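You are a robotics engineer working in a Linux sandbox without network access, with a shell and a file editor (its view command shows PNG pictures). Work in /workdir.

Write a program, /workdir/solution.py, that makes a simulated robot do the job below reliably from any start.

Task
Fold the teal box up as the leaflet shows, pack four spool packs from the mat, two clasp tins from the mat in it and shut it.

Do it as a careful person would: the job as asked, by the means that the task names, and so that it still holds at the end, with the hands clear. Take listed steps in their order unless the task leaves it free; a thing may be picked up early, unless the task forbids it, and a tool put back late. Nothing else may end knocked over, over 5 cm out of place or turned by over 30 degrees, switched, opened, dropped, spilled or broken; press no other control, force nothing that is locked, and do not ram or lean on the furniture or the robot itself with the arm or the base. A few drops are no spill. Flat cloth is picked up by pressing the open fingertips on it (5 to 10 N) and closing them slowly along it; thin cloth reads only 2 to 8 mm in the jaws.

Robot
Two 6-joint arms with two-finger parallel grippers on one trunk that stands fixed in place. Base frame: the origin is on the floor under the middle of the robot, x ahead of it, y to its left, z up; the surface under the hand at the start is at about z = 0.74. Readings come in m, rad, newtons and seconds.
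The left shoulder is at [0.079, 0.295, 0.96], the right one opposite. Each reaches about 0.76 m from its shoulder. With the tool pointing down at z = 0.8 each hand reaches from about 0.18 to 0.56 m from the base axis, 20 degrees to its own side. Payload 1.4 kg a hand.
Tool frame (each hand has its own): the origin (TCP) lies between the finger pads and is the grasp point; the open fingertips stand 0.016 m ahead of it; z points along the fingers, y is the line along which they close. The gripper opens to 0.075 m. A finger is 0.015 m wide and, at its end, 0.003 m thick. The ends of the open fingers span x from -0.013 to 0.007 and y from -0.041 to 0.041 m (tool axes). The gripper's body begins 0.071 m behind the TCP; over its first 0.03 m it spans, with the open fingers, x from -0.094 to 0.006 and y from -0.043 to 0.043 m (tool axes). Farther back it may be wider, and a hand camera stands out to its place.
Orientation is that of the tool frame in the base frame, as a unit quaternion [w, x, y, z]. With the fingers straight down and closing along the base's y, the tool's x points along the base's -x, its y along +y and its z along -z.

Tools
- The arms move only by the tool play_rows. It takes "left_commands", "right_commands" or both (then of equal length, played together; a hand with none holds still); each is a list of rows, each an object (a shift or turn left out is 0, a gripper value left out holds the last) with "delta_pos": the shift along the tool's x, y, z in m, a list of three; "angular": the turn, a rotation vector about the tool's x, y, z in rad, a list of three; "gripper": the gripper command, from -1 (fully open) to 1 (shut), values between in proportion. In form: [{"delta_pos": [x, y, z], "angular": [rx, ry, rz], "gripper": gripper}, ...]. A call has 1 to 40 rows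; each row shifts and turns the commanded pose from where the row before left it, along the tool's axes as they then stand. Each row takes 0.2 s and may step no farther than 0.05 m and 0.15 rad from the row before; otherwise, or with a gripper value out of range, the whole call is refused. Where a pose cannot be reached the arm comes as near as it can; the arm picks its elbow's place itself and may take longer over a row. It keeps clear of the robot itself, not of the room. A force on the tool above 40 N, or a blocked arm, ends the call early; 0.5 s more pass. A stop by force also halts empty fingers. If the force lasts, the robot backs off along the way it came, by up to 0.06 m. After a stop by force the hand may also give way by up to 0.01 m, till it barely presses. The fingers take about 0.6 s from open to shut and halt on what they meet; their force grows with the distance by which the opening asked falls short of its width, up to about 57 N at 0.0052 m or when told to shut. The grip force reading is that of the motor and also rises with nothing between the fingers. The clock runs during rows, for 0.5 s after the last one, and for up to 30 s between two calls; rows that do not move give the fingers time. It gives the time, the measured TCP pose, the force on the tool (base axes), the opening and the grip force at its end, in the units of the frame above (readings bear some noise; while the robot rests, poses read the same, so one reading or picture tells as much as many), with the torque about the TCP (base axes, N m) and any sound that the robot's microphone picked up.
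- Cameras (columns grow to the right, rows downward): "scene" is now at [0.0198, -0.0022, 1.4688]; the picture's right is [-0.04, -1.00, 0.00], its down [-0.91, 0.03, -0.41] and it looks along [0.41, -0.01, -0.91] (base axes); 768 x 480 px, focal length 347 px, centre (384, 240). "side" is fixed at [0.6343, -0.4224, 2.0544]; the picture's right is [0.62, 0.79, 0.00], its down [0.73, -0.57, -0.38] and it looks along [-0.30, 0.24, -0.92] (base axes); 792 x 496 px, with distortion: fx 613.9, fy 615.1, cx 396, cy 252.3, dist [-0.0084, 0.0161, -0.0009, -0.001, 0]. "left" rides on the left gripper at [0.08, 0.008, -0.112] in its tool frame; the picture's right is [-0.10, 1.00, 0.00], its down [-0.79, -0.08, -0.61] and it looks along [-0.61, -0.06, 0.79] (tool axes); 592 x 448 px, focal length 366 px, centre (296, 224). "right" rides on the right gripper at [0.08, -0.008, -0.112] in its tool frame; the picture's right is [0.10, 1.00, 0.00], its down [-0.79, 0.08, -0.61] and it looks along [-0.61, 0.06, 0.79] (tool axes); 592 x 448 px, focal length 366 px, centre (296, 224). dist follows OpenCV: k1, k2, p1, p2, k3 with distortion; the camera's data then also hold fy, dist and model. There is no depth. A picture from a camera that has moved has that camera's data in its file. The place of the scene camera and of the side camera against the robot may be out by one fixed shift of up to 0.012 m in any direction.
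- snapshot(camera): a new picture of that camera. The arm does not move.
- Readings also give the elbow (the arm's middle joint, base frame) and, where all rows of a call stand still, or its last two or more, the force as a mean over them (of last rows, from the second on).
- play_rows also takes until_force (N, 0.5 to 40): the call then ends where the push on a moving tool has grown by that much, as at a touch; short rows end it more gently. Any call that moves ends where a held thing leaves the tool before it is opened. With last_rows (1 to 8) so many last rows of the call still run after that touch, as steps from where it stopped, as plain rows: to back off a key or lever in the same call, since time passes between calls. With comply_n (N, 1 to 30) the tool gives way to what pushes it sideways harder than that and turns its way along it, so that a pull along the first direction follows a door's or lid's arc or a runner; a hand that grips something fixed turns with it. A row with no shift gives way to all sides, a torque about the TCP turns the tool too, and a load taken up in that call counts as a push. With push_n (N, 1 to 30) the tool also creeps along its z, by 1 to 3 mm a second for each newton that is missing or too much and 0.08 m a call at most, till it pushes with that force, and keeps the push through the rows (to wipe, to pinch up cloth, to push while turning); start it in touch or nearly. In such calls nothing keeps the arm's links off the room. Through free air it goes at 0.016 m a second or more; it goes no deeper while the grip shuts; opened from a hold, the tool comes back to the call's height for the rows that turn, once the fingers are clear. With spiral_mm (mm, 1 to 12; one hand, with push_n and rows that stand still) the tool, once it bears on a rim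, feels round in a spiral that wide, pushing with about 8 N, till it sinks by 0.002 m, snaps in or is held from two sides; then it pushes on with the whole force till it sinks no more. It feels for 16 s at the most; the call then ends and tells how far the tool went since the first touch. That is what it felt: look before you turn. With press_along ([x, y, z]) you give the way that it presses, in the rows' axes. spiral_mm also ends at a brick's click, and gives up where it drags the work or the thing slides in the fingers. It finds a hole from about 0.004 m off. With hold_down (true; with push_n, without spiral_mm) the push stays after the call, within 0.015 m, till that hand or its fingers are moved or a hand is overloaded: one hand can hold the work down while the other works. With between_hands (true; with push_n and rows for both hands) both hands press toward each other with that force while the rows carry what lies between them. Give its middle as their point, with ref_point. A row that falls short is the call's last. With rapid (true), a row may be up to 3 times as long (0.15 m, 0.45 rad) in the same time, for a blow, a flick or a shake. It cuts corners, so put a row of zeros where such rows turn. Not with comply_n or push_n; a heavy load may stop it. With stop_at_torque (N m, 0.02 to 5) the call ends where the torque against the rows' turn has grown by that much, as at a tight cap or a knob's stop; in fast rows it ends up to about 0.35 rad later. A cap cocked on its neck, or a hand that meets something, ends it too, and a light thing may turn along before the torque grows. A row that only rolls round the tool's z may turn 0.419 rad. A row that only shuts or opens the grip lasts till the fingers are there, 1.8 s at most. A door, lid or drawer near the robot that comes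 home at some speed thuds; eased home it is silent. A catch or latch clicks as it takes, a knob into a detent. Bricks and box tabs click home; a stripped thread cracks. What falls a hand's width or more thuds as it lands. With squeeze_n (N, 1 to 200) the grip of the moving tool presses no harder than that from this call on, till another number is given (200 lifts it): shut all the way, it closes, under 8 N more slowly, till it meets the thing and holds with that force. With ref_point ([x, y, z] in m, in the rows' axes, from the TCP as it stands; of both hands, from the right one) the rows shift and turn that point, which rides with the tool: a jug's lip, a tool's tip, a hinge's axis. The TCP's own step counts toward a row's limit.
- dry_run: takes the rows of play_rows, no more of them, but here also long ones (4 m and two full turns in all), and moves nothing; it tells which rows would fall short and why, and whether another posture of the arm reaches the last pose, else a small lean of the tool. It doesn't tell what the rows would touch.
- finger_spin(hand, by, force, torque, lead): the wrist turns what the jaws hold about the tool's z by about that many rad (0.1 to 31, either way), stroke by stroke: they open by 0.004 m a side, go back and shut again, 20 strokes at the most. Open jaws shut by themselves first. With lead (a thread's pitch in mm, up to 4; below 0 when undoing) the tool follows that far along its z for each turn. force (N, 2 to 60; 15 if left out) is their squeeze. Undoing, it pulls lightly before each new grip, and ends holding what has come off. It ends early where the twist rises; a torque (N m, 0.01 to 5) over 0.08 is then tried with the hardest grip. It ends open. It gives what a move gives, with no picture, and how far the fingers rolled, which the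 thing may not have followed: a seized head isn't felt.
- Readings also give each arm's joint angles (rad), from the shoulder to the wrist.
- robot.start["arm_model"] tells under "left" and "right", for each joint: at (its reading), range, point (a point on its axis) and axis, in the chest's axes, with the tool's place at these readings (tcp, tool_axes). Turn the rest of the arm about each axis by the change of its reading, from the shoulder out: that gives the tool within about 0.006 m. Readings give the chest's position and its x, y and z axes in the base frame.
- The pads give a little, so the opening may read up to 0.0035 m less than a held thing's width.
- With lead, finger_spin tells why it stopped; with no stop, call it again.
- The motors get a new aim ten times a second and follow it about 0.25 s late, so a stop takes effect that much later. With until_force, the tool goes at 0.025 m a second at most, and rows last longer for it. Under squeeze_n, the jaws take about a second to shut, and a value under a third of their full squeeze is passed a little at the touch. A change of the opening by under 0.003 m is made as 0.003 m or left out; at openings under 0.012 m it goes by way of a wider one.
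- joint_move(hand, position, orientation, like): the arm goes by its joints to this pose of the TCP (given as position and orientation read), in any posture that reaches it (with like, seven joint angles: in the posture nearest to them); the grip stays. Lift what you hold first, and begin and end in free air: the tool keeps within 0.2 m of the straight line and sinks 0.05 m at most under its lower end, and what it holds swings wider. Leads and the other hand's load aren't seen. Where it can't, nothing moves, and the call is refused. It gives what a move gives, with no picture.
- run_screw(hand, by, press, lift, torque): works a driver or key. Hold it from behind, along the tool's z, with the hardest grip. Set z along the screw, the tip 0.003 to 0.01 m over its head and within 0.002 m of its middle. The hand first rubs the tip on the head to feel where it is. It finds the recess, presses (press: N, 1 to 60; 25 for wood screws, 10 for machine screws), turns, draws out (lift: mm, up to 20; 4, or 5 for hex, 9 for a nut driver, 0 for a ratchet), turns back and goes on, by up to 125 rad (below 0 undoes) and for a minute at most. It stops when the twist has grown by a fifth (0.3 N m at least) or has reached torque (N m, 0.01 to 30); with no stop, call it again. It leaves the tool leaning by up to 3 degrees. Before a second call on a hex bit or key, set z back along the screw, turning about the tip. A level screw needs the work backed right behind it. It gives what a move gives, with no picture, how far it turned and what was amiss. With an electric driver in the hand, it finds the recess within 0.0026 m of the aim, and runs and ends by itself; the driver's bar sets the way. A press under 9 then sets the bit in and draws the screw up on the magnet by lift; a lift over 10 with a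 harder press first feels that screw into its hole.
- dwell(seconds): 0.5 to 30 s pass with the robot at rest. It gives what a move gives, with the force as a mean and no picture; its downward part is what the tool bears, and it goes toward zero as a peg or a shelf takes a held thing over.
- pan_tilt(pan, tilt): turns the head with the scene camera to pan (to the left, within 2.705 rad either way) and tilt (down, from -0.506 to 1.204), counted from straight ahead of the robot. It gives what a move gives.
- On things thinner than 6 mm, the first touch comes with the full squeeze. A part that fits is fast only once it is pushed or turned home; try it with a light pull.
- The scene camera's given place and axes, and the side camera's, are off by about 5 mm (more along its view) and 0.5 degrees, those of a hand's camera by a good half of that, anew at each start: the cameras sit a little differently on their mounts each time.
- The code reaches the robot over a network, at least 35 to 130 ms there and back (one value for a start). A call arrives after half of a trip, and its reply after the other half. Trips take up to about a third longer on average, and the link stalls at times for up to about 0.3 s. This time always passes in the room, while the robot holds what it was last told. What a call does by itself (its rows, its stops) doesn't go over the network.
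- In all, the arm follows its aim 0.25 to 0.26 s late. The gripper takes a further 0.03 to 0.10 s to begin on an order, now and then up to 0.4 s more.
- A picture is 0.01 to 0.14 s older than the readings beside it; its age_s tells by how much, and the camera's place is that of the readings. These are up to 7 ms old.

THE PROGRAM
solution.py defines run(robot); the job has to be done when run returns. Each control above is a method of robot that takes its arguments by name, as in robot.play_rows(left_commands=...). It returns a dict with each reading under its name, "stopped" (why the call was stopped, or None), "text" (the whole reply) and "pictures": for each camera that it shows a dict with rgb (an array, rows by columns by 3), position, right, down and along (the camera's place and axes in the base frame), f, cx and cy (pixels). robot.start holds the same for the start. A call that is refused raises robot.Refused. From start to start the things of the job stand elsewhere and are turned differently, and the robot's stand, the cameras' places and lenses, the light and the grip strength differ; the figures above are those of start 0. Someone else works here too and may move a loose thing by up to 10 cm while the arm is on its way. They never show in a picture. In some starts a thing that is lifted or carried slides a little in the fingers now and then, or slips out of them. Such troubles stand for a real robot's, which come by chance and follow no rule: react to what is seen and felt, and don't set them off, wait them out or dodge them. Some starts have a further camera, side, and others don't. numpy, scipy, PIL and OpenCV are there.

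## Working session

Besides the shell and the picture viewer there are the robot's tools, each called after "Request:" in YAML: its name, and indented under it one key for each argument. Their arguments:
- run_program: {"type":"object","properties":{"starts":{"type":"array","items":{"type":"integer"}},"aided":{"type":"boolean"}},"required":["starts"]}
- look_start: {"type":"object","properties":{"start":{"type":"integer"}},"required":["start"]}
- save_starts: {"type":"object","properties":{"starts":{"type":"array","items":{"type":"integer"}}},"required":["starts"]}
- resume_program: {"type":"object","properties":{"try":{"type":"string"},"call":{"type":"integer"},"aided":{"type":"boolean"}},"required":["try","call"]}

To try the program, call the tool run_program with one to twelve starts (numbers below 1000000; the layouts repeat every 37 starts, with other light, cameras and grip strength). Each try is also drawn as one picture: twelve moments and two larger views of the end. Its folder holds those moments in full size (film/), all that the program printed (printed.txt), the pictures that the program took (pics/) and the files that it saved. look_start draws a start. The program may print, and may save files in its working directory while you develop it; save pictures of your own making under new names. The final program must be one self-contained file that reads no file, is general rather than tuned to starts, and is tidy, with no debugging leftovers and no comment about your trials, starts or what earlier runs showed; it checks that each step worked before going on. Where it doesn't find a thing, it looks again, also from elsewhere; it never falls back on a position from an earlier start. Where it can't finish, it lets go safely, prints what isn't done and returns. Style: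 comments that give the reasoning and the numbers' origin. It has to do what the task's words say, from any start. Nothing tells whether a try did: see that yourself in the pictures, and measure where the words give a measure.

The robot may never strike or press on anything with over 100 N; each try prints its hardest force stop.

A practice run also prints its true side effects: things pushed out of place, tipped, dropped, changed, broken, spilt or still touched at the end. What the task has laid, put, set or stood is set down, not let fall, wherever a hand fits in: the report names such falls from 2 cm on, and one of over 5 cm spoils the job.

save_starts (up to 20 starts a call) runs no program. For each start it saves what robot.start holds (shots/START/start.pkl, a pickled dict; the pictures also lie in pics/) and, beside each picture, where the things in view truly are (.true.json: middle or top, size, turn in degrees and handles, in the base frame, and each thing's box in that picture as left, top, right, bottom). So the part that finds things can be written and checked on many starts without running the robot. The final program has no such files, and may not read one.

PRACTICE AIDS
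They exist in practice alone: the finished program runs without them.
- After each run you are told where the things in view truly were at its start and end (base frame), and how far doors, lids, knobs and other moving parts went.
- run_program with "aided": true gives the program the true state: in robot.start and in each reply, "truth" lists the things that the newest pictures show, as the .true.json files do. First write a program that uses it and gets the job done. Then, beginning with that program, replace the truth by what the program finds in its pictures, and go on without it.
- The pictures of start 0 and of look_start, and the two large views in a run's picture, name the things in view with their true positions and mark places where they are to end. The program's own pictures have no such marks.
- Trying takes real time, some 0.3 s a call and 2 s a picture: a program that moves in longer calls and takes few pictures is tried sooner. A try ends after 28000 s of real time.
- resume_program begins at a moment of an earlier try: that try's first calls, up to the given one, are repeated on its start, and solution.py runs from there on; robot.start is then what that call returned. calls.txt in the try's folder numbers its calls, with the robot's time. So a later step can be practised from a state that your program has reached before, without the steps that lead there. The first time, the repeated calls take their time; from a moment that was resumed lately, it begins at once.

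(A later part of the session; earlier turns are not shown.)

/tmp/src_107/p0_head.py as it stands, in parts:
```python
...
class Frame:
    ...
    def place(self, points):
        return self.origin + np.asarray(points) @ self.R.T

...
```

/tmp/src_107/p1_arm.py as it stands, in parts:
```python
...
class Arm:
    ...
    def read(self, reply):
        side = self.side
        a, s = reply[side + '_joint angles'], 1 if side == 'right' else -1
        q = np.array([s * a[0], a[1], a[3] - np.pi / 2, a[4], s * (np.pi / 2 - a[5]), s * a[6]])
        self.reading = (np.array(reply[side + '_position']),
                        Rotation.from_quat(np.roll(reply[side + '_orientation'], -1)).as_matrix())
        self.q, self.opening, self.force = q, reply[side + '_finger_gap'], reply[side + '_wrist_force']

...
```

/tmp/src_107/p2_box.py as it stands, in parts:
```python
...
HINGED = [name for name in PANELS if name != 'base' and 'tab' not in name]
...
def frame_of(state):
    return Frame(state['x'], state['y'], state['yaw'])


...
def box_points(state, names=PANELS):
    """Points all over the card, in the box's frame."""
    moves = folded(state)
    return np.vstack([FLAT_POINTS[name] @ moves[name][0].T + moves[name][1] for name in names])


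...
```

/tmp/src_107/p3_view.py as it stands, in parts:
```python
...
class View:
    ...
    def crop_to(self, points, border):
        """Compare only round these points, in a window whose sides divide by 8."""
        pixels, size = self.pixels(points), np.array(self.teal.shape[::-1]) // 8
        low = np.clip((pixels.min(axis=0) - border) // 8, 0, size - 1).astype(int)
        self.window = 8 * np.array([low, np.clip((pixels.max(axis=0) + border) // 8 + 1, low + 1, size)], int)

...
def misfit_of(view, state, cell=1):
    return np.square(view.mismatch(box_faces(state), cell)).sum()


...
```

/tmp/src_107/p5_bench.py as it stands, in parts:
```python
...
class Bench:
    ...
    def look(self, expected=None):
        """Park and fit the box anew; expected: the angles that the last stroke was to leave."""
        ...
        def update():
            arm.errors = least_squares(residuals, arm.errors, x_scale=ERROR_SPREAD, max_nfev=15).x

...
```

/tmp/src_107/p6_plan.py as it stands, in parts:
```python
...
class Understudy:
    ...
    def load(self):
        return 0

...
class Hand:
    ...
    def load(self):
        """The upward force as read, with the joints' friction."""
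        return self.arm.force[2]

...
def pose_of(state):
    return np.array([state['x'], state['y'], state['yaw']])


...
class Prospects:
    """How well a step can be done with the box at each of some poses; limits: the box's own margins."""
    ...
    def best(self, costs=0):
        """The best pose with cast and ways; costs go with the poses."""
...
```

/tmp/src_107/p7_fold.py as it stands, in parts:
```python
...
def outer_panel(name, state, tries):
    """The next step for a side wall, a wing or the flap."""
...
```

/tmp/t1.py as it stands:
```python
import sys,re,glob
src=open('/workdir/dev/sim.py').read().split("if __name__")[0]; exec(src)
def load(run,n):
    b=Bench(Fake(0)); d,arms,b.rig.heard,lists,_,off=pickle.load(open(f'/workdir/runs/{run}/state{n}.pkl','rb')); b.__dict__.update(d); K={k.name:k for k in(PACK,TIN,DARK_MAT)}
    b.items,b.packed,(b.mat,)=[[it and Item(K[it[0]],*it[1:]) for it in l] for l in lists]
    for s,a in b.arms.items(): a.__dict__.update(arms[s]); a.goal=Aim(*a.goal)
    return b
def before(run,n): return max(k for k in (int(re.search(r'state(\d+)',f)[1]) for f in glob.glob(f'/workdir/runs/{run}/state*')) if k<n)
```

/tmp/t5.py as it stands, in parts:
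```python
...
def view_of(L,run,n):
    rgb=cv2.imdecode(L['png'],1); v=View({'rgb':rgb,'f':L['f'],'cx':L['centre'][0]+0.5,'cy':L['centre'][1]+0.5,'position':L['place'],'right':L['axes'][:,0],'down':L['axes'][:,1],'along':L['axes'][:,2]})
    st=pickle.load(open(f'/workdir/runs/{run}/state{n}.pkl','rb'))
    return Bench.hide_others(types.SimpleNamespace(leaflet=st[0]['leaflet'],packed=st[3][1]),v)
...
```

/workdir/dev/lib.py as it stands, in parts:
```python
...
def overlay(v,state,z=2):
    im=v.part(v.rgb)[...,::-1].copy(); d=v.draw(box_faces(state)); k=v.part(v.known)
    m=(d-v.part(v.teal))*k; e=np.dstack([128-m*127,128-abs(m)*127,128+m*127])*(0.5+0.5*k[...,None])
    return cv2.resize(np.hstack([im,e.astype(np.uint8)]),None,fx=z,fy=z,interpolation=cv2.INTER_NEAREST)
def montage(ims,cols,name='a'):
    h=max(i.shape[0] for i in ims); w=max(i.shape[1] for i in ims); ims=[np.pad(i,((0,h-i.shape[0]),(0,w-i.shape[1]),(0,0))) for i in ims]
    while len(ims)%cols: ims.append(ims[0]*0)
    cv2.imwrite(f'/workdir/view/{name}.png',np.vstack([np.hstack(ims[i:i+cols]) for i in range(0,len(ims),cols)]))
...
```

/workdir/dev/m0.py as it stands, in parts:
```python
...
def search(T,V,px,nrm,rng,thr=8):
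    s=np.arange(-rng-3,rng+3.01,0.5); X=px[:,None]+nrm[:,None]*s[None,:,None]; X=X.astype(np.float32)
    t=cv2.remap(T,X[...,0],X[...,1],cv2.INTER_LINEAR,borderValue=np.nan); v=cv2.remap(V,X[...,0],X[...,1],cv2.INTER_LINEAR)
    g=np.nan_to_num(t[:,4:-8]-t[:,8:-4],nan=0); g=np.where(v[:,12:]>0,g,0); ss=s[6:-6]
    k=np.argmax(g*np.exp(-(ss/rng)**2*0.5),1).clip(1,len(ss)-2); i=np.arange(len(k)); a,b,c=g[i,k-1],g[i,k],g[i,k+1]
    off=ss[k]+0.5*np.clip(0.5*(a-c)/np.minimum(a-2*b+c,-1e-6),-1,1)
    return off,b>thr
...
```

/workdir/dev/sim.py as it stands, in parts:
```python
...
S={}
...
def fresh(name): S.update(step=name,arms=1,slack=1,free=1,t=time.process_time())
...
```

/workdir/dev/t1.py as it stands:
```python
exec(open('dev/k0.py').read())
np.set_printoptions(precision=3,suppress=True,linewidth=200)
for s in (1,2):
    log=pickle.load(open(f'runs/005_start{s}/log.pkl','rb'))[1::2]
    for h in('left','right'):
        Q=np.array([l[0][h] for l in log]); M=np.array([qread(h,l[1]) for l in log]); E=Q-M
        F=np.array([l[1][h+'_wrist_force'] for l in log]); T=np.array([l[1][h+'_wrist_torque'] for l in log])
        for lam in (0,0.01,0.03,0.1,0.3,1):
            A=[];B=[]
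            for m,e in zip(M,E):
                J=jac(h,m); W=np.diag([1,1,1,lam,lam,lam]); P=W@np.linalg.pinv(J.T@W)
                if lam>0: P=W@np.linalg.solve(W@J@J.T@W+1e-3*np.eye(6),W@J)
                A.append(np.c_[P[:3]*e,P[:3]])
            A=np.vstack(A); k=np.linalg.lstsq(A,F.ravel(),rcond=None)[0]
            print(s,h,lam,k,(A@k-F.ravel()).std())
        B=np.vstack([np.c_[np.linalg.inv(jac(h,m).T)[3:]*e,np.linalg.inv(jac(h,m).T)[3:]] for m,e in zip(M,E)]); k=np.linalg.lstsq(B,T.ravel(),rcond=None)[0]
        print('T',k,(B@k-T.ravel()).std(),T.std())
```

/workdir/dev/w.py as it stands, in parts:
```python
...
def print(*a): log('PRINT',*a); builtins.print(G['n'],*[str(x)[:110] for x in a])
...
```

```bash
cd /workdir; cat src/p1*
```

```text
# ----------------------------------------------------------------------- arms

# Link lengths and ranges are those of robot.start["arm_model"]. Its third joint is
# locked; the other six are counted so that both arms have the same formulas.
SHOULDER = {'left': np.array([0.06, 0.3, 0.96]), 'right': np.array([0.06, -0.3, 0.96])}
UPPER_ARM, FOREARM, WRIST = 0.264, np.array([0.245, 0, 0.06]), 0.074
TCP_FROM_WRIST = np.array([0.044, 0, 0.1663])  # in tool axes
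Q_LOW = np.array([-2.58, -1.535, -1.535, -1.535, -1.535, -2.059])
Q_HIGH = np.array([2.58, 2.059, 1.483, 1.535, 1.535, 2.059])
ELBOW_LIMIT = -0.92  # straighter than this, small offsets throw the hand about
TIP = 0.016  # the fingers' ends stand this far ahead of the TCP
WIDE = 0.075  # the jaws' full opening
BODY_FRONT = 0.164
# Out of the head camera's view of the table, high above everything on it.
PARKED = {'left': np.array([0.7, 0.1, 0, 1.4, 0, 0]), 'right': np.array([-0.9, 0.1, 0, 1.4, 0, 0])}

# How the joints answer, identified from commanded against read angles and from hand
# pictures: each is a spring (N m/rad) that stops short by a friction band (rad), which
# grows with its load. Unseen by the motors, the links sag and flex (rad/N m) and have play.
STIFFNESS = np.array([80, 80, 80, 10, 10, 10.])
BAND, BAND_PER_LOAD, DROOP = np.array([0.007, 0.007, 0.006, 0.018, 0.0165, 0.014]), 0.0022, 0.0005
SAG = np.array([0, 0.0015, 0.0005, 0.009, 0.009, 0])
FLEX = np.array([0, 0, 0.001, 0.008, 0.010, 0.010])
PLAY = np.array([0.003, 0.0005, 0, 0.001, 0.001, 0])
LINK_WEIGHTS = np.array([1.2, 0.9, 0.45, 0.4, 0.7]) * 9.8

# The hand cameras' nominal mounts in the tool frame, as the task gives them.
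LENS_AXES = {'left': spin([-0.4966, -0.5472, 1.6017]), 'right': spin([-0.5334, -0.4836, 1.4156])}
LENS_PLACE = {'left': np.array([0.08, 0.0078, -0.1115]), 'right': np.array([0.08, -0.0078, -0.1115])}


def forward(side, q):
    """TCP, tool axes, and each joint's place and axis, for one posture or an array of them."""
    def swung(a, b, angle):
        c, s = np.cos(angle)[..., None], np.sin(angle)[..., None]
        return a * c + b * s, b * c - a * s

    out, across = swung(X, Y, q[..., 0])
    (z2, _), (z3, x3), (z4, x4) = (swung(UP, out, q[..., 1:k].sum(axis=-1)) for k in (2, 3, 4))
    x5, y5 = swung(x4, across, q[..., 4])
    y6, z6 = swung(y5, z4, q[..., 5])
    R, none = np.stack([-z6, y6, x5], axis=-1), np.zeros_like(out)
    joints = np.stack([none + SHOULDER[side], out * 0.02, z2 * UPPER_ARM, x3 * FOREARM[0] + z3 * FOREARM[2],
                       x4 * WRIST, none], axis=-2).cumsum(axis=-2)
    axes = np.stack([none + UP, across, across, across, z4, x5], axis=-2)
    return joints[..., 5, :] + R @ TCP_FROM_WRIST, R, joints, axes


def jacobian(side, q, ahead=0):
    """Of a point that far ahead of the TCP."""
    p, R, joints, axes = forward(side, q)
    levers = (p + R[..., 2] * ahead)[..., None, :] - joints
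    return np.concatenate([cross(axes.T, levers.T), axes.T]).T.swapaxes(-1, -2)


def strain(side, q, push):
    """How far beyond a posture the command has to lie for the joints' springs to give a push at the
    fingertips, and what share that is of the lag allowed: at 0.11 m or 0.35 rad an arm counts as blocked."""
    windup = (push[..., None, :] @ jacobian(side, q, TIP))[..., 0, :] * (1 / STIFFNESS + FLEX)
    lag = (jacobian(side, q) @ windup[..., None]).reshape(*q.shape[:-1], 2, 3)
    share = (np.linalg.norm(lag, axis=-1) / (0.088, 0.29)).max(axis=-1)
    return windup / np.maximum(share, 1)[..., None], share


def inverse(side, p, R):
    """Joint angles (elbow up) for any array of TCP poses; NaN where out of reach."""
    w = p - R @ TCP_FROM_WRIST - SHOULDER[side]
    q1 = np.arctan2(w[..., 1], w[..., 0])
    c, s = np.cos(q1), np.sin(q1)
    (yx, yy, yz), (zx, zy, zz) = ((c * R[..., 0, k] + s * R[..., 1, k], c * R[..., 1, k] - s * R[..., 0, k],
                                   R[..., 2, k]) for k in (1, 2))
    q5 = np.arcsin(np.clip(zy, -1, 1))
    pitch = (np.arctan2(-zz, zx) + np.pi / 2) % (2 * np.pi) - np.pi / 2
    c, s = np.cos(pitch), np.sin(pitch)
    q6 = np.arctan2(s * yx + c * yz, np.cos(q5) * yy - np.sin(q5) * (c * yx - s * yz))
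    out, up = np.hypot(w[..., 0], w[..., 1]) - 0.02 - WRIST * c, w[..., 2] + WRIST * s
    span = np.hypot(out, up)
    cosine = (UPPER_ARM ** 2 + span ** 2 - FOREARM @ FOREARM) / (2 * UPPER_ARM * span)
    q2 = np.arctan2(out, up) - np.arccos(np.where(abs(cosine) <= 1, cosine, np.nan))
    fore = np.arctan2(UPPER_ARM * np.cos(q2) - up, out - UPPER_ARM * np.sin(q2)) + np.arctan2(FOREARM[2], FOREARM[0])
    return np.stack([q1, q2, fore - q2, pitch - fore, q5, q6], axis=-1)


def joint_slack(q):
    """How far the nearest joint is from its limit; -1 where out of reach."""
    slack = np.minimum(np.minimum(q - Q_LOW, Q_HIGH - q).min(axis=-1), q[..., 2] - ELBOW_LIMIT)
    return np.nan_to_num(slack, nan=-1)


def gravity(side, q):
    """Torque of the arm's own weight on each joint."""
    _, R, joints, axes = forward(side, q)
    middles = np.vstack([(joints[1:4] + joints[2:5]) / 2, joints[4], joints[4] + R[:, 2] * 0.07])
    torques = np.zeros(6)
    for j in range(1, 6):
        moment = LINK_WEIGHTS[j - 1:] @ (middles[j - 1:] - joints[j])
        torques[j] = axes[j, 1] * moment[0] - axes[j, 0] * moment[1]
    return torques


def hand_balls(gap):
    """Balls (x, y, z from the fingertips, radius) that fill the hand, by the task's measures."""
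    balls = [(x, s * (gap / 2 + 0.002 + 0.01 * k), -0.004 - 0.083 * k, 0.004 + 0.008 * k)
             for s in (-1, 1) for k in np.linspace(0, 1, 5) for x in (0.003, -0.003 - 0.04 * k, -0.009 - 0.075 * k)]
    balls += [(x, y, z, 0.018) for x in (-0.078, -0.044, -0.01) for y in (-0.035, 0, 0.035) for z in (-0.104, -0.135)]
    return np.array(balls + [(0.08, 0, -0.13, 0.024), (0.04, 0, -0.135, 0.014), (-0.044, 0, -0.18, 0.045)])


def hull(gap):
    """Only the outermost balls, for quick checks: both fingers' edges, the body's corners, camera and wrist."""
    return np.array([(x, s * (gap / 2 + y), z, r) for s in (-1, 1) for x, y, z, r in (
        (0, 0.002, -0.004, 0.004), (-0.045, 0.007, -0.046, 0.008), (-0.084, 0.012, -0.087, 0.012))]
        + [(x, y, -0.1, 0.018) for x in (-0.078, -0.01) for y in (-0.04, 0.04)]
        + [(0.08, 0, -0.13, 0.024), (-0.044, 0, -0.18, 0.045)])


def from_body(points):
    """Distance from the robot's own body, as dry_run shows it: a platform ahead of it, and both shoulders."""
    x, y, z = np.moveaxis(points, -1, 0)
    return np.minimum(np.maximum(x - BODY_FRONT, abs(z - 0.828) - 0.029),
                      np.sqrt((x - 0.06) ** 2 + (abs(y) - 0.3) ** 2 + (z - 0.955) ** 2) - 0.07)


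def body_room(side, q, balls):
    """The robot refuses postures in which the hand, as commanded, comes near its body (known to 0.006)."""
    p, R = forward(side, q)[:2]
    centres = (p + R[..., 2] * TIP)[..., None, :] + balls[..., :3] @ R.swapaxes(-1, -2)
    return (from_body(centres) - balls[..., 3]).min(axis=-1) - 0.006


def rod(a, b, radius):
    return np.c_[np.linspace(a, b, 7), np.full(7, radius)]


# Seen from the TCP, and sized to where dry_run keeps the arms apart.
FINGER = np.vstack([rod((0, 0, 0.008), (-0.03, 0, -0.07), 0.008), rod((0, 0, 0.008), (-0.072, 0, -0.08), 0.006),
                    rod((-0.072, 0, -0.09), (-0.016, 0, -0.09), 0.018)])
PALM = np.vstack([rod((-0.044, -0.04, -0.136), (-0.044, 0.04, -0.136), 0.015),
                  rod((-0.044, 0, -0.11), -TCP_FROM_WRIST, 0.025), rod((0.08, 0, -0.115), (0, 0, -0.13), 0.012)])


def arm_balls(side, q, gap):
    """Centres and radii of balls round hand and forearm."""
    p, R, joints, axes = forward(side, q)
    hand = np.vstack([PALM, FINGER + (0, gap / 2, 0, 0), FINGER - (0, gap / 2, 0, 0)])
    arm = np.vstack([rod(joints[3], joints[4], 0.041), rod(joints[2], joints[3], 0.047), np.r_[joints[3], 0.053],
                     rod(joints[4] - axes[4] * 0.009, joints[4] + axes[4] * 0.065, 0.034)])
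    return np.vstack([p + hand[:, :3] @ R.T, arm[:, :3]]), np.r_[hand[:, 3], arm[:, 3]]


def apart(one, other):
    """Room between two sets of balls."""
    return (cdist(one[0], other[0]) - one[1][:, None] - other[1]).min()


class Arm:
    """One arm: where its fingertips truly are, and the rows that bring them to an aim."""

    def __init__(self, side, reply):
        self.side = side
        # Found by calibration: joint offsets, a shift of the hand, turn and shift of its camera.
        self.errors = np.zeros(15)
        self.read(reply)
        self.gap = self.opening
        self.settle()

    def read(self, reply):
        side = self.side
        a, s = reply[side + '_joint angles'], 1 if side == 'right' else -1
        q = np.array([s * a[0], a[1], a[3] - np.pi / 2, a[4], s * (np.pi / 2 - a[5]), s * a[6]])
        self.reading = (np.array(reply[side + '_position']),
                        Rotation.from_quat(np.roll(reply[side + '_orientation'], -1)).as_matrix())
        self.q, self.opening, self.force = q, reply[side + '_finger_gap'], reply[side + '_wrist_force']

    def settle(self):
        """At the start and after a stop, the commanded pose is the measured one."""
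        self.commanded = self.reading
        self.q_wanted, self.q_sent = self.q.copy(), self.q.copy()
        self.heading, self.push = np.zeros(6), NO_PUSH
        self.goal = self.pose()

    def true_angles(self, q, errors=None):
        errors = self.errors if errors is None else errors
        q = q + errors[:6] + SAG * gravity(self.side, q)
        J = jacobian(self.side, q)
        return q + J.T @ np.linalg.solve(J @ J.T + np.eye(6) * 1e-4, wrench(errors[6:9]))

    def tips_at(self, q, errors=None):
        p, R = forward(self.side, self.true_angles(q, errors))[:2]
        return Aim(p + R[:, 2] * TIP, R)

    def links(self):
        """The read angles less what play and flex take: the links trail the motors."""
        lag = self.q_sent - self.q
        return self.q - PLAY * np.tanh(lag / 0.005) - FLEX * STIFFNESS * lag

    def pose(self):
        return self.tips_at(self.links())._replace(gap=self.opening)

    def lens_at(self, q, errors=None):
        """Place and axes of the hand camera."""
        errors = self.errors if errors is None else errors
        p, R = self.tips_at(q, errors)[:2]
        return (p + R @ (LENS_PLACE[self.side] + errors[12:] - UP * TIP),
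                R @ LENS_AXES[self.side] @ spin(errors[9:12]))

    def rough(self, p, R):
        """Joint angles for arrays of fingertip poses, good enough for planning."""
        return inverse(self.side, p - self.errors[6:9] - R[..., 2] * TIP, R) - self.errors[:6] - SAG * 0.5

    def solve(self, aim):
        q = self.rough(aim.p, aim.R)
        if joint_slack(q) < -0.1:
            raise Setback(f'the {self.side} hand cannot reach {aim.p.round(3)}')
        for _ in range(2):
            p, R = self.tips_at(q)[:2]
            miss = wrench(aim.p - p, rotvec(aim.R @ R.T))
            q = q + np.linalg.solve(jacobian(self.side, q + self.errors[:6], TIP), miss)
        return np.clip(q, Q_LOW, Q_HIGH)

    def row(self, q, gap, push):
        """The next row: the wanted angles, plus the friction band, plus the springs' wind-up."""
        side = self.side
        windup = strain(side, self.true_angles(q), push)[0] if push.any() else np.zeros(6)
        self.heading = np.clip(self.heading + (q - self.q_wanted) / 0.003, -1, 1)
        self.q_wanted, self.gap, self.push = q, gap, push
        weight = gravity(side, q)
        band = (BAND + BAND_PER_LOAD * abs(weight - windup * STIFFNESS)) * self.heading
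        if push.any():  # the friction is read as force too, and the sum has to stay well short of the 40 N stop
            friction = np.linalg.solve(jacobian(side, q).T, band * STIFFNESS)[:3]
            band *= next((k for k in (1, 0.8, 0.6, 0.4, 0.2) if np.linalg.norm(push[:3] + friction * k) < 31), 0)
        beyond = band * (1 + FLEX * STIFFNESS) + PLAY * self.heading - DROOP * weight + windup
        self.q_sent = np.clip(q + beyond, Q_LOW, Q_HIGH)
        (p0, R0), (p, R) = self.commanded, forward(side, self.q_sent)[:2]
        shift, twist = R0.T @ (p - p0), rotvec(R0.T @ R)
        excess = max(1, np.linalg.norm(shift) / 0.0495, np.linalg.norm(twist) / 0.148)  # a row's limits
        shift, twist = (shift / excess).round(4), (twist / excess).round(4)
        self.commanded = (p0 + R0 @ shift, R0 @ spin(twist))
        return {'delta_pos': shift.tolist(), 'angular': twist.tolist(),
                'gripper': float(np.clip(1 - 2 * gap / WIDE, -1, 1))}

    def steps(self, aims, speed, turning, closing):
        """Straight lines through the aims, as one (angles, opening, push) a row."""
        last, steps = self.goal._replace(gap=self.gap, push=self.push), []
        for aim in aims:
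            aim = aim._replace(gap=last.gap if aim.gap is None else aim.gap)
            twist = rotvec(last.R.T @ aim.R)
            # A push is built up gently, by 3 N and an eighth of the lag allowed a row at most.
            more = aim.push - last.push
            rows = max(np.linalg.norm(aim.p - last.p) / speed, np.linalg.norm(twist) / turning, 1,
                       abs(aim.gap - last.gap) / closing, np.linalg.norm(more[:3]) / 3,
                       strain(self.side, self.q_wanted, more)[1] * 8)
            for k in np.linspace(0, 1, int(np.ceil(rows - 1e-6)) + 1)[1:]:
                q = self.solve(Aim(last.p + (aim.p - last.p) * k, last.R @ spin(twist * k)))
                steps.append((q, last.gap + (aim.gap - last.gap) * k, last.push + (aim.push - last.push) * k))
            last = aim
        return steps + steps[-1:], last


class Rig:
    """Both arms and the calls that move them."""

    def __init__(self, robot):
        self.robot, self.heard = robot, ''
        self.arms = {side: Arm(side, robot.start) for side in SIDES}

    def take(self, reply):
        for arm in self.arms.values():
            arm.read(reply)
        self.heard += str(reply.get('heard') or '')

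    def play(self, steps, carrying=False, **options):
        """Play each arm's steps together; the shorter list holds its last one."""
        done, count, lost = 0, max(map(len, steps.values())), 0
        while done < count:
            rows = {side + '_commands': [self.arms[side].row(*own[min(k, len(own) - 1)])
                                         for k in range(done, min(count, done + 40))] for side, own in steps.items()}
            reply = self.robot.play_rows(**rows, **options)
            self.take(reply)
            stopped = str(reply['stopped'] or '')
            pushing = any(arm.push.any() for arm in self.arms.values())
            if lost < 3 and ('held thing' in stopped and not carrying or 'blocked' in stopped and pushing):
                # Card that gives way in the jaws is reported like a lost thing, a soft arm that pushes like a
                # blocked one. The stop takes the push off both hands: wind them up again and go on from that row.
                for side, arm in self.arms.items():
                    arm.commanded = arm.reading
                    steps.setdefault(side, [(arm.q_wanted, arm.gap, arm.push)])
                done = min(count - 1, done + next((int(w) for w in stopped.split() if w.isdigit()), 1))
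                count, lost = max(count, done + 3), lost + 1
                continue
            if stopped:
                for arm in self.arms.values():
                    arm.settle()
                raise Setback(stopped)
            short = [key for key in reply if 'out of reach' in key]
            if short:
                for side, arm in self.arms.items():
                    arm.settle()
                    self.sync(side)
                raise Setback(f'{short[0]}: {reply[short[0]]}')
            done += 40

    def go(self, aims, speed=0.015, turning=0.09, closing=0.006, **options):
        """Take each named hand straight through its aims; the rates are per row (0.2 s)."""
        plans = {side: self.arms[side].steps(own, speed, turning, closing) for side, own in aims.items()}
        for side, (_, last) in plans.items():
            self.arms[side].goal = last
        self.play({side: steps for side, (steps, _) in plans.items()}, **options)

    def swing(self, routes, gap=None):
        """Take each named arm by its joints through a list of postures."""
        steps = {}
        for side, route in routes.items():
            arm = self.arms[side]
            last, steps[side] = arm.q_wanted, []
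            for q in route:
                move = np.linalg.norm((jacobian(side, (q + last) / 2) @ (q - last)).reshape(2, 3), axis=1)
                count = int(max(move[0] / 0.025, move[1] / 0.09, abs(q - last).max() / 0.12)) + 2
                steps[side] += [(between, arm.gap if gap is None else gap, NO_PUSH)
                                for between in np.linspace(last, q, count + 1)[1:]]
                last = q
            steps[side].append(steps[side][-1])
            arm.goal = arm.tips_at(last)
        self.play(steps)

    def sync(self, side):
        """Rows are relative, so small errors add up; a joint move sets the command outright."""
        p, R = self.arms[side].commanded
        quaternion = np.roll(Rotation.from_matrix(R).as_quat(), 1)
        try:
            self.take(self.robot.joint_move(hand=side, position=p.tolist(), orientation=quaternion.tolist()))
        except self.robot.Refused:
            pass  # the command stays as the rows left it
```

```bash
cd /workdir; cat > /tmp/t9.py <<'E'
exec(open('/tmp/t5.py').read().split("if __name__")[0])
ims=[]
for run,n in (('107_start41',617),('107_start41',668),('107_start53',540)):
    est,T,off,L=pickle.load(open(f'/workdir/runs/{run}/look{n}.pkl','rb'))
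    v=view_of(L,run,n); v.known=cv2.imdecode(L['known'],0).astype(np.float32)
    v.crop_to(frame_of(est).place(box_points(est,['flap','near wing','far wing'])),14)
    s={**est,'flap':T['flap']}
    ims+= [overlay(v,est,4),overlay(v,s,4)]
    print(run,n,est['flap'],T['flap'],[(a,round(float(misfit_of(v,{**est,'flap':a},2)),1)) for a in range(0,91,6)])
montage(ims,2)
E
python3 /tmp/t9.py
```

```text
107_start41 617 12.605624495480598 60.0 [(0, 30.6), (6, 20.6), (12, 17.9), (18, 20.5), (24, 25.5), (30, 29.4), (36, 32.7), (42, 31.9), (48, 29.8), (54, 26.8), (60, 22.9), (66, 22.5), (72, 28.9), (78, 45.9), (84, 68.2), (90, 97.1)]
107_start41 668 9.902035871760198 60.0 [(0, 30.1), (6, 21.9), (12, 20.3), (18, 24.1), (24, 27.7), (30, 31.7), (36, 33.3), (42, 33.5), (48, 29.4), (54, 25.2), (60, 20.7), (66, 20.6), (72, 28.3), (78, 45.2), (84, 70.8), (90, 99.8)]
107_start53 540 10.443771172758584 18.6 [(0, 4.5), (6, 3.4), (12, 3.3), (18, 3.9), (24, 5.0), (30, 7.0), (36, 10.3), (42, 16.0), (48, 23.4), (54, 34.0), (60, 46.2), (66, 60.0), (72, 74.9), (78, 90.9), (84, 106.6), (90, 123.0)]
```

View /workdir/view/a.png

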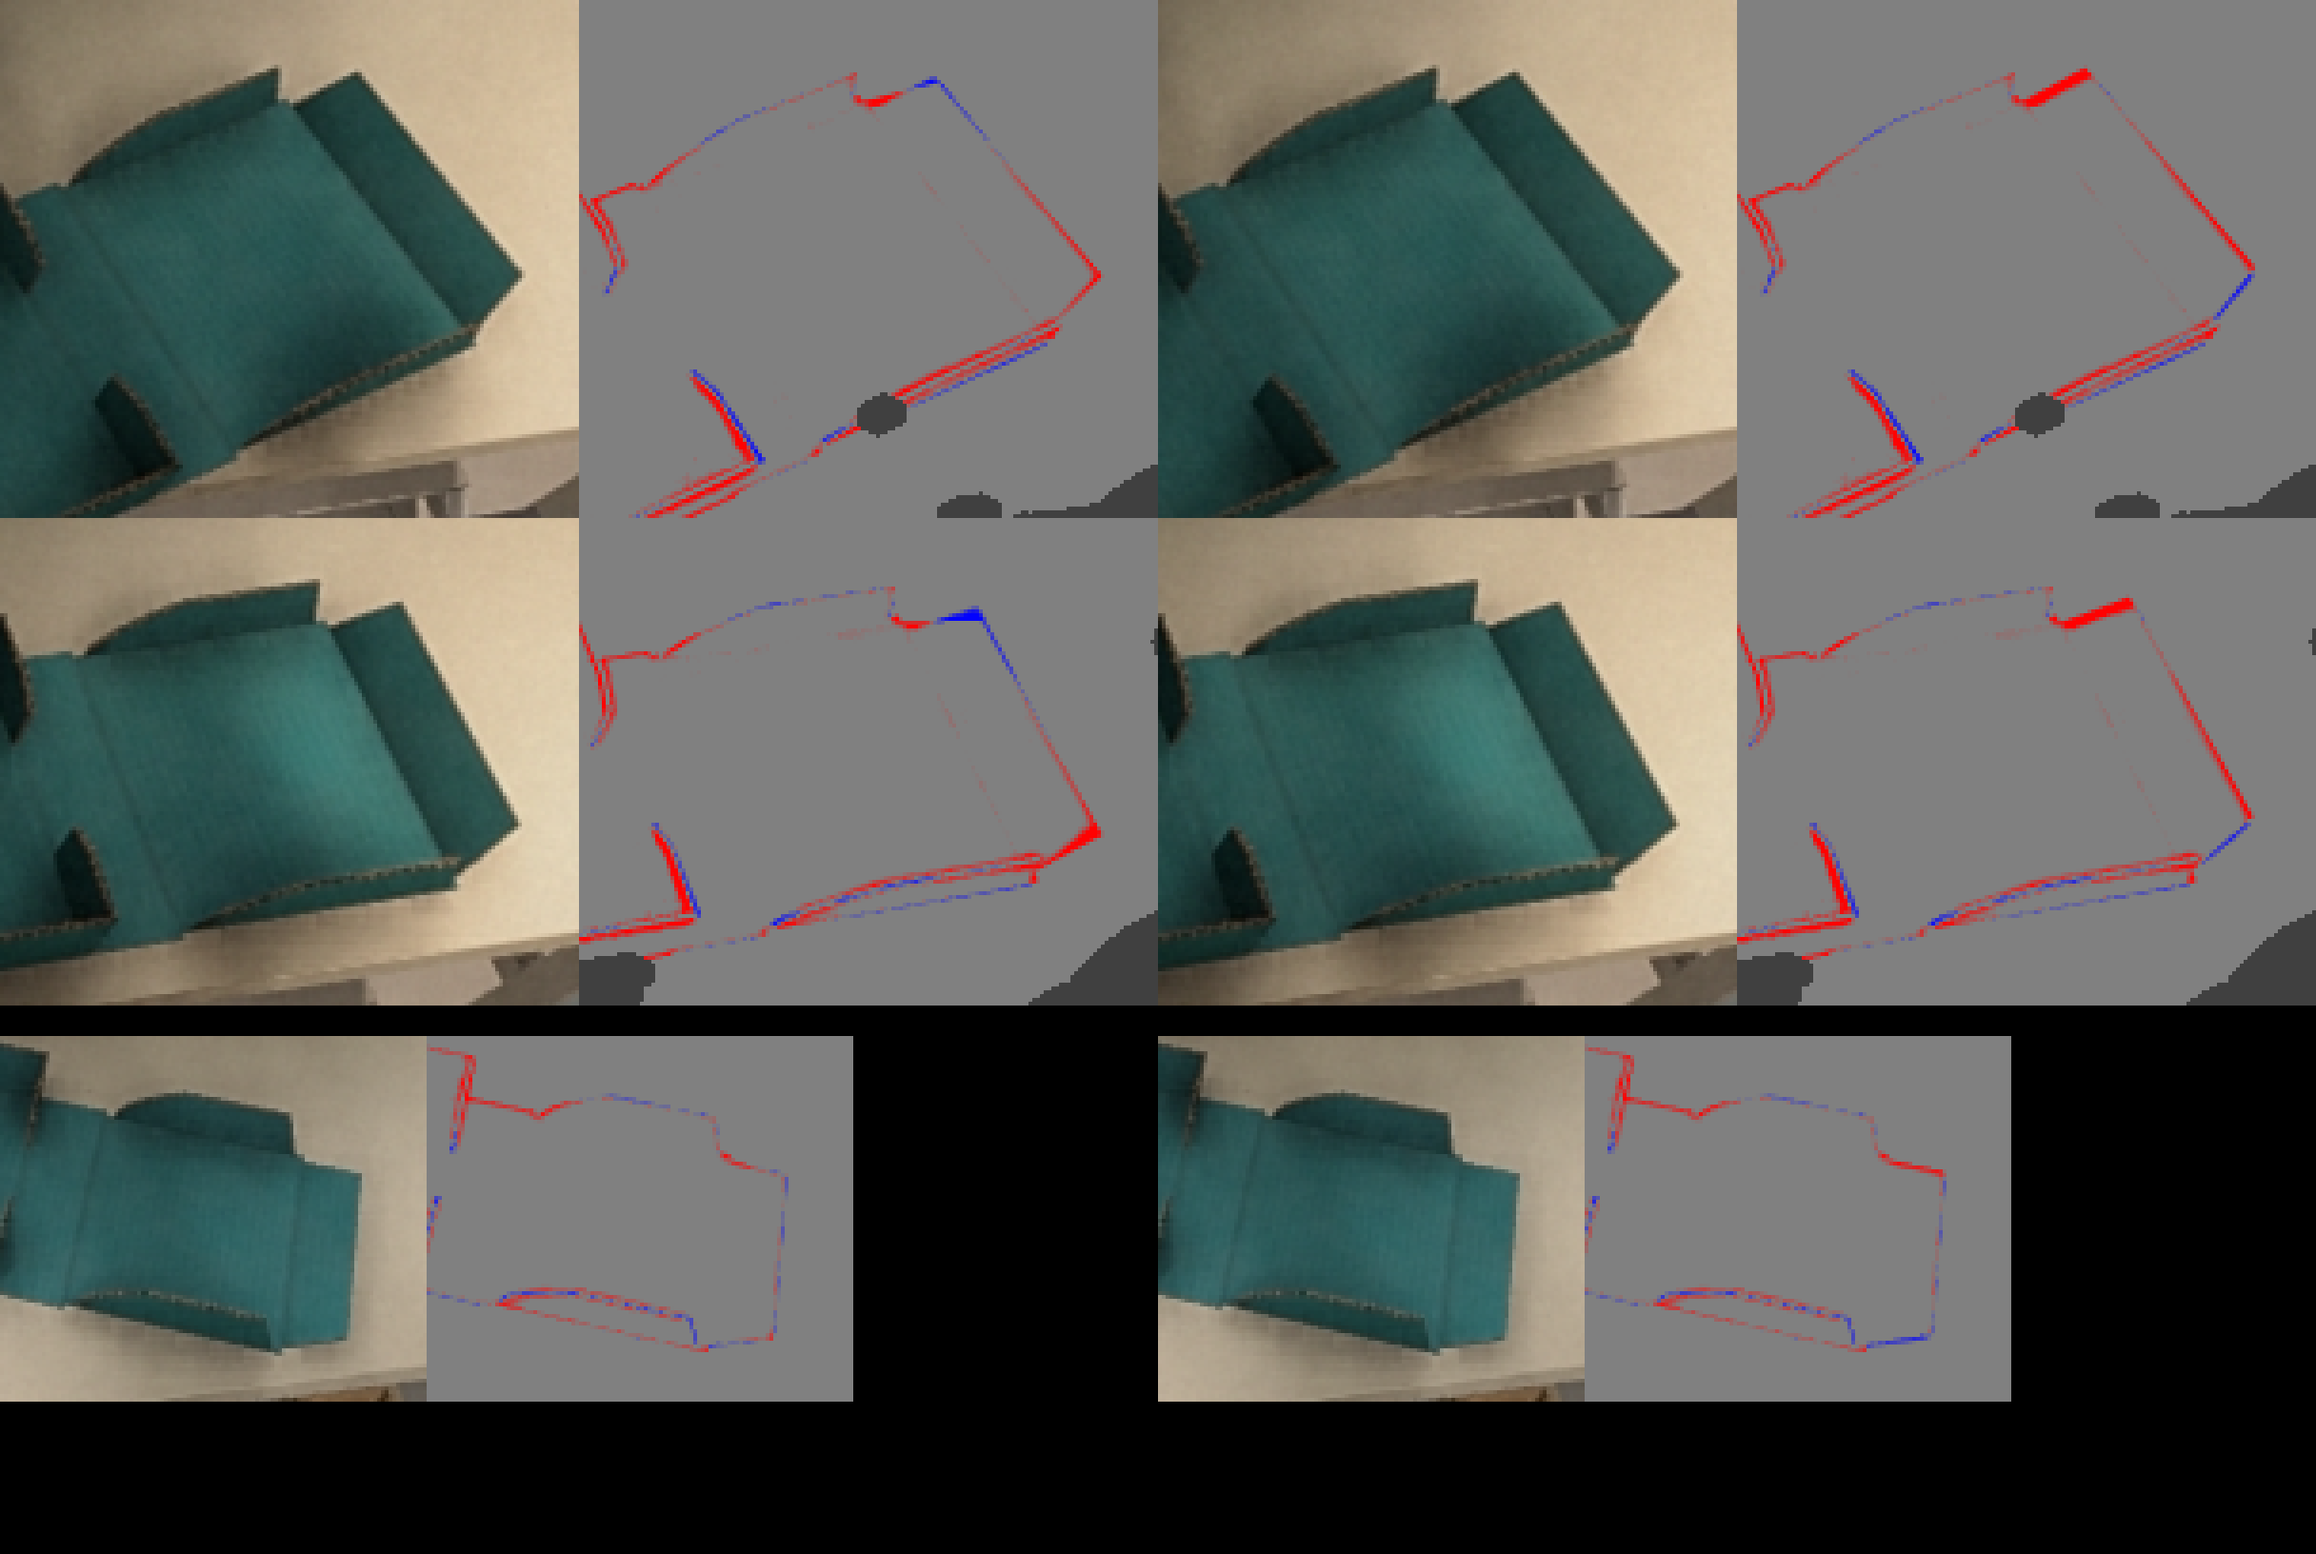

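```bash
cd /workdir; cat > /tmp/t10.py <<'E'
exec(open('/tmp/t1.py').read())
for n in (529,540,549):
    b=load('107_start53',n); print(n,fmt({k:b.box[k] for k in('x','y','yaw','flap','near wing','far wing')}),[(m[0],m[1].pose) for m in b.misses])
    S.update(rows=0,calls=0,log=[],n=[0,0,0],worst=(9,''),t0=0); fresh('')
    for name in ('flap','near wing','far wing'):
        st=outer_panel(name,b.box,0); P=Prospects(b,st,pose_of(b.box)[None]); c=P.best()
        print(' ',name,c.score,c.margin,c.cast,c.ways)
E
python3 /tmp/t10.py
```

```text
529 x=544.3 y=-88.2 ya=-23.6 fl=0.0 newi=84.4 fawi=91.1 []
  flap 1.1199999999999999 3.001385814150179 ('right',) [Way(cost=np.float64(0.03), flip=1, lean=0, spot=(22, 0.03))]
  near wing -inf -9 None None
  far wing 1.0684299587066846 2.631193521658006 ('right',) [Way(cost=np.float64(0.08157004129331527), flip=-1, lean=0, spot=(63, 0.02))]
540 x=544.0 y=-87.4 ya=-23.3 fl=10.4 newi=83.6 fawi=91.6 []
  flap 1.1199999999999999 3.0740302917916877 ('right',) [Way(cost=np.float64(0.03), flip=1, lean=0, spot=(22, 0.03))]
  near wing -inf -9 None None
  far wing 1.0726880243157177 2.666199623449913 ('right',) [Way(cost=np.float64(0.07731197568428216), flip=-1, lean=0, spot=(63, 0.02))]
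549 x=575.0 y=-89.2 ya=-63.5 fl=11.7 newi=84.7 fawi=91.4 []
  flap -inf -9 None None
  near wing 0.940888397935947 1.2636072593379093 ('right',) [Way(cost=np.float64(0.09865269096473936), flip=-1, lean=0, spot=(63, 0.02))]
  far wing 1.0715363425590438 4.359436946868299 ('right',) [Way(cost=np.float64(0.07846365744095612), flip=1, lean=0, spot=(63, -0.02))]
```

```bash
cd /workdir; cat > /tmp/t11.py <<'E'
exec(open('/tmp/t5.py').read().split("if __name__")[0])
for f in sorted(glob.glob('/workdir/runs/10[567]_*/look*.pkl')):
    run,n=f.split('/')[-2],int(re.search(r'look(\d+)',f)[1])
    try: est,T,off,L=pickle.load(open(f,'rb'))
    except Exception: continue
    ex=L['expected'] or {}
    names=[k for k in ex if k in T and k in HINGED and ex[k]>0]
    if len(names)!=1: continue
    k=names[0]
    if not(k=='flap' and ex[k]>55 or abs(T[k]-ex[k])>25 or abs(est[k]-T[k])>14): continue
    v=view_of(L,run,n); v.known=cv2.imdecode(L['known'],0).astype(np.float32); v.crop_to(frame_of(est).place(box_points(est)),56)
    A=np.arange(0,103,6); m=np.array([misfit_of(v,{**est,k:a},2) for a in A])
    near=lambda a:m[abs(A-a)<=10].min()
    print(run,n,k,'before %.0f exp %.0f true %.0f est %.0f'%(L['before'][k],ex[k],T[k],est[k]),'| min %.1f at %d; near before %+.1f, near expected %+.1f'%(m.min(),A[m.argmin()],near(L['before'][k])-m.min(),near(ex[k])-m.min()))
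E
python3 /tmp/t11.py
```

```text
106_start0 788 flap before 17 exp 66 true 64 est 65 | min 13.9 at 66; near before +7.3, near expected +0.0
106_start13 600 flap before 21 exp 66 true 64 est 66 | min 17.5 at 66; near before +13.5, near expected +0.0
106_start40 688 far wing before 23 exp 89 true 20 est 19 | min 2.0 at 18; near before +0.0, near expected +63.1
106_start40 782 flap before 22 exp 66 true 64 est 66 | min 2.3 at 66; near before +12.0, near expected +0.0
106_start41 700 flap before 23 exp 66 true 59 est 62 | min 20.3 at 60; near before +3.0, near expected +0.0
106_start43 261 wall top before 0 exp 28 true 1 est 5 | min 5.7 at 6; near before +0.0, near expected +10.9
106_start57 718 flap before 22 exp 66 true 62 est 65 | min 9.9 at 66; near before +15.5, near expected +0.0
106_start59 170 near wall before 65 exp 89 true 29 est 31 | min 13.1 at 30; near before +108.5, near expected +294.4
106_start59 316 wall top before 0 exp 28 true 1 est 33 | min 6.5 at 30; near before +46.6, near expected +0.0
106_start68 282 wall top before 0 exp 28 true 0 est -1 | min 11.3 at 0; near before +0.0, near expected +39.3
106_start68 302 wall top before -1 exp 28 true 1 est 6 | min 12.1 at 6; near before +0.0, near expected +16.9
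106_start68 322 wall top before 6 exp 28 true 1 est 1 | min 12.1 at 0; near before +0.0, near expected +33.1
106_start68 714 flap before 18 exp 66 true 64 est 67 | min 12.1 at 66; near before +1.8, near expected +0.0
107_start0 490 flap before 23 exp 66 true 63 est 64 | min 15.8 at 66; near before +10.1, near expected +0.0
107_start38 549 flap before 23 exp 66 true 64 est 19 | min 14.1 at 18; near before +0.0, near expected +1.7
107_start38 560 flap before 19 exp 66 true 64 est 18 | min 14.5 at 18; near before +0.0, near expected +1.6
107_start38 580 flap before 17 exp 66 true 64 est 66 | min 11.2 at 66; near before +4.8, near expected +0.0
107_start39 625 flap before 18 exp 66 true 53 est 30 | min 12.5 at 30; near before +0.6, near expected +1.9
107_start39 636 flap before 30 exp 66 true 62 est 24 | min 11.8 at 24; near before +0.0, near expected +1.8
107_start39 647 flap before 24 exp 66 true 62 est 23 | min 12.0 at 24; near before +0.0, near expected +1.8
107_start39 667 flap before 20 exp 66 true 62 est 63 | min 8.8 at 60; near before +2.8, near expected +0.0
107_start41 617 flap before 21 exp 66 true 60 est 13 | min 29.1 at 12; near before +0.0, near expected +4.6
107_start41 628 flap before 13 exp 29 true 60 est 12 | min 30.6 at 12; near before +0.0, near expected +6.2
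107_start41 648 flap before 10 exp 26 true 60 est 9 | min 30.4 at 60; near before +0.1, near expected +3.4
107_start41 668 flap before 9 exp 25 true 60 est 10 | min 29.7 at 12; near before +0.0, near expected +3.8
107_start41 679 flap before 10 exp 26 true 60 est 11 | min 27.7 at 12; near before +0.0, near expected +2.8
107_start41 699 flap before 14 exp 30 true 60 est 16 | min 28.9 at 18; near before +0.0, near expected +2.6
107_start42 520 flap before 25 exp 66 true 63 est 64 | min 10.8 at 66; near before +8.3, near expected +0.0
107_start45 523 flap before 19 exp 66 true 63 est 64 | min 2.4 at 66; near before +66.3, near expected +0.0
107_start48 410 wall top before 0 exp 28 true 1 est 3 | min 11.5 at 0; near before +0.0, near expected +27.2
107_start48 680 flap before 21 exp 66 true 63 est 65 | min 15.0 at 66; near before +10.4, near expected +0.0
107_start49 107 near wall before 18 exp 89 true 62 est 62 | min 10.7 at 60; near before +112.6, near expected +5.0
107_start56 566 flap before 22 exp 66 true 64 est 66 | min 20.8 at 66; near before +16.9, near expected +0.0
107_start61 639 flap before 18 exp 66 true 63 est 66 | min 22.0 at 66; near before +34.8, near expected +0.0
```

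```bash
cd /workdir; for d in runs/106_* runs/107_*; do echo "$d: $(grep -E '^STEPS' $d/log.txt | cut -c7-330) $(grep 'Not done' $d/log.txt)"; done
```

```text
runs/106_start0: fW8 fW23 fW88 nW17 c nW30 nW83 nW88 c nbe93 nfe86 c ffe89 c fbe93 c wt16 wt19 c wt33 c FW56 FW56 FW56 c FW56 c FW56 FW56 c iw1 iw97 t ng1 ng4 ng4 ng10 ng23 c ng87 c fg18 c fg38 fg91 fl17 fg94 fl65 c BW32 ir ir ir il il ir ir il lid78 c lid67 lid11 c c c c PRINT Not done: the lid is not shut.
runs/106_start13: nW18 nW64 c nW88 c fW3 fW4 fW5 c fW10 fW26 fW87 c nbe90 nfe91 c ffe90 c fbe91 c wt35 c FW38 c iw97 c ng8 ng8 c ng21 c fg7 fg24 fg88 c c ng84 ng88 c fl8 fg92 fl21 fg93 fl66 c BW30 il ir il ir il il il ir il lid62 PRINT Not done: the box is not to be seen.
runs/106_start40: fW9 fW24 fW87 nW1 nW1 c nW1 nW4 nW4 c nW8 nW22 nW67 c nW84 c nbe89 nfe90 c fbe90 ffe89 c wt35 FW49 FW50 c FW53 FW52 c iw-4 FW52 iw4 iw97 t t ng17 fg11 fg23 ng32 fg19 c ng85 fg91 ng87 c fl10 fl21 fg93 fl66 BW32 ir il ir il il ir il il ir ir il ir c lid84 c lid32 lid14 c c c c PRINT Not done: the lid is not shut.
runs/106_start41: nW2 fW5 fW5 d fW18 fW88 c nW2 nW20 c nW88 c nbe91 fbe91 nfe89 c ffe88 c wt29 c FW53 FW52 FW53 c c c FW52 c FW53 iw-8 c iw97 t ng8 ng25 c fg21 fg91 ng82 ng85 fl13 fg94 fl23 fl62 BW28 ir il il il il ir ir il il il ir c lid48 lid43 c lid45 lid41 lid36 lid56 c c lid36 lid37 PRINT Not done: the box is not to be seen.
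runs/106_start43: nW17 nW32 nW83 c fW6 fW18 fW87 nW86 fbe92 c nbe92 nfe87 ffe88 wt5 wt37 FW48 c 
runs/106_start44: nW8 nW22 nW61 c nW84 fW4 fW17 fW35 fW88 c nbe93 nfe86 c ffe89 c fbe92 c wt12 wt16 c wt12 c wt13 c wt14 wt19 c wt5 wt15 c wt16 wt16 c c c c PRINT Not done: the front wall is not locked.
runs/106_start57: d nW7 nW19 nW66 c fW8 fW24 fW88 nW81 nW88 c nbe91 nfe91 c fbe92 c ffe90 wt25 c FW53 FW53 FW53 FW53 c iw9 iw97 t c ng8 ng21 c fg9 fg23 fg90 c c ng90 c c ng82 ng84 c fl4 fg93 fl13 fl22 fl65 BW33 il ir il ir il ir il ir ir il ir c lid51 lid43 lid43 lid46 lid42 c lid46 c lid50 c lid50 lid51 c lid47 PRINT Not done: time cap.
runs/106_start59: d nW9 nW21 nW66 c fW9 fW21 fW88 nW31 fW91 nW80 nW89 c nbe91 nfe90 ffe89 c fbe91 c wt33 c FW49 FW49 FW49 c FW50 FW49 c FW51 iw13 c 
runs/106_start63: d nW10 nW25 nW67 c c c c nW83 c fW5 fW23 fW88 c nbe94 nfe87 c ffe89 c fbe93 c wt36 c FW4 FW48 FW48 c iw97 ng1 ng5 ng5 c ng22 c ng91 c fg7 fg21 fg91 c c c c PRINT Not done: the wings and the flap are not folded.
runs/106_start66: d d fW-1 fW-0 d fW-0 fW-0 d fW1 fW1 d fW4 fW5 fW6 d fW7 PRINT Not done: the side walls are not up.
runs/106_start68: fW7 fW10 fW23 fW87 c nW8 nW22 nW66 nW83 nbe90 fbe91 c nfe90 c ffe90 wt-1 wt6 wt1 c wt35 c FW45 FW44 c FW47 iw97 t t c t ng1 ng6 ng10 ng27 fg6 fg22 fg90 c ng84 ng85 fl2 fg94 fl6 fl18 fl67 c BW28 ir ir ir ir ir ir ir ir ir ir ir ir ir ir ir ir ir ir il il ir ir il c lid106 lid39 lid23 lid24 c c c c PRINT Not done: the lid is not shut.
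runs/106_start9: nW-0 d nW2 d nW18 nW66 c nW88 fW6 fW22 fW87 c nbe93 nfe89 ffe90 c fbe91 wt16 wt18 c FW53 FW52 FW52 FW52 c FW52 iw31 iw36 
runs/107_start0: fW8 fW24 fW87 nW16 nW30 c nW82 nW85 c nbe91 nfe89 c ffe89 c fbe92 c wt31 c FW47 c iw97 ng10 ng24 c fg21 fg90 c ng84 ng86 c fl10 fl23 fl64 BW33 ir ir il il ir ir il c lid97 
runs/107_start38: d fW11 fW24 fW88 c nW12 nW24 nW61 c nW89 c nbe91 nfe90 c ffe90 c fbe91 c wt32 FW51 c iw97 t t t ng13 ng28 c fg10 fg23 fg89 c ng83 ng88 fl11 fl23 fl19 fl18 c fl66 c BW33 ir ir ir il il il ir ir c lid93 
runs/107_start39: d nW9 nW24 nW66 c nW89 fW9 fW24 fW88 c nbe93 nfe89 ffe90 c fbe92 c wt33 FW52 FW54 FW56 c FW52 c iw97 t t c t ng10 ng11 ng27 c fg10 fg22 fg89 fg93 c ng85 fl18 fl30 fl24 fl23 c fl63 c BW28 il ir il ir il il il il c lid91 
runs/107_start41: nW2 fW4 fW5 d fW19 fW88 c nW3 nW5 nW16 nW29 c nW81 fW92 nW88 c nbe92 nfe88 fbe91 c ffe90 c wt21 FW-1 c FW53 c iw97 t t t ng6 ng17 ng31 c fg25 fg90 ng82 ng86 fl14 fl21 fl13 fl12 c fl9 c fl10 fl11 c fl16 c c BW33 ir il ir ir il il il ir lid49 lid53 lid50 c lid46 lid80 lid40 c lid60 PRINT Not done: time cap.
runs/107_start42: nW9 nW24 nW67 c nW88 fW9 fW26 fW87 c nbe89 nfe91 fbe90 c ffe90 c wt27 FW52 FW53 c FW52 c iw97 ng13 ng29 c fg12 fg27 fg89 fg92 ng86 fl16 fl25 fl64 c BW29 ir ir il il ir ir il c lid93 
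runs/107_start45: d fW3 fW4 d fW9 fW25 fW87 c nW7 nW23 nW84 fbe90 c nbe91 nfe88 c ffe90 wt32 c FW50 c iw97 c ng8 ng25 c fg11 fg25 fg89 fg92 c ng86 fl-4 fl0 fl19 fl64 c BW32 il ir il ir il il il ir lid90 
runs/107_start48: d fW6 d d fW20 fW87 c nW1 nW1 c nW1 nW1 c nW9 c nW25 c nW66 c nW85 c nbe91 nfe90 c ffe90 c fbe91 c wt3 c wt29 c FW8 FW51 c iw97 fg9 fg25 fg89 fg92 ng9 ng24 c ng83 ng87 c fl9 fl21 fl65 BW32 ir ir ir ir ir ir c lid92 
runs/107_start49: d nW18 nW62 c nW64 c fW10 fW24 fW88 c nW91 c nbe94 nfe86 c ffe89 c fbe92 c wt36 c FW49 c iw29 iw31 iw25 c iw32 iw27 c iw34 iw28 c iw29 iw28 c iw17 iw20 PRINT Not done: the front wall is not locked.
runs/107_start53: nW17 nW60 c nW84 c fW3 fW4 fW22 fW88 nbe93 c nfe88 c ffe87 c fbe92 c wt31 c FW57 FW54 c FW52 c iw97 c ng10 ng22 c fg8 fg21 fg90 c ng85 c fl10 c c c c c c c c PRINT Not done: the wings and the flap are not folded.
runs/107_start54: d nW15 nW28 nW63 c fW8 fW22 fW83 nW88 c nbe95 nfe83 fbe96 c ffe87 wt31 c FW49 c iw67 iw73 iw76 iw97 c c iw97 c c iw85 iw88 iw97 c t c iw75 c iw79 c iw77 PRINT Not done: the front wall is not locked.
runs/107_start56: d fW9 fW22 fW87 c nW10 nW26 nW63 c nW88 c nbe92 nfe89 c ffe89 c fbe91 c wt31 c FW42 FW52 c iw97 ng10 c ng10 ng24 c fg10 fg24 fg89 fg92 c ng89 c fl9 fl22 fl66 BW32 ir il ir il il ir il ir il ir c lid90 
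runs/107_start61: fW12 fW19 fW87 c nW7 nW21 nW66 nW75 c nW77 nW77 c nbe91 nfe90 c fbe91 c ffe90 c wt37 c FW48 c iw33 iw97 t c fg16 fg30 fg90 c ng-3 ng2 ng2 c ng3 fg92 ng19 c ng83 c fl7 fl18 fl66 BW33 ir il il il ir ir lid92 
```

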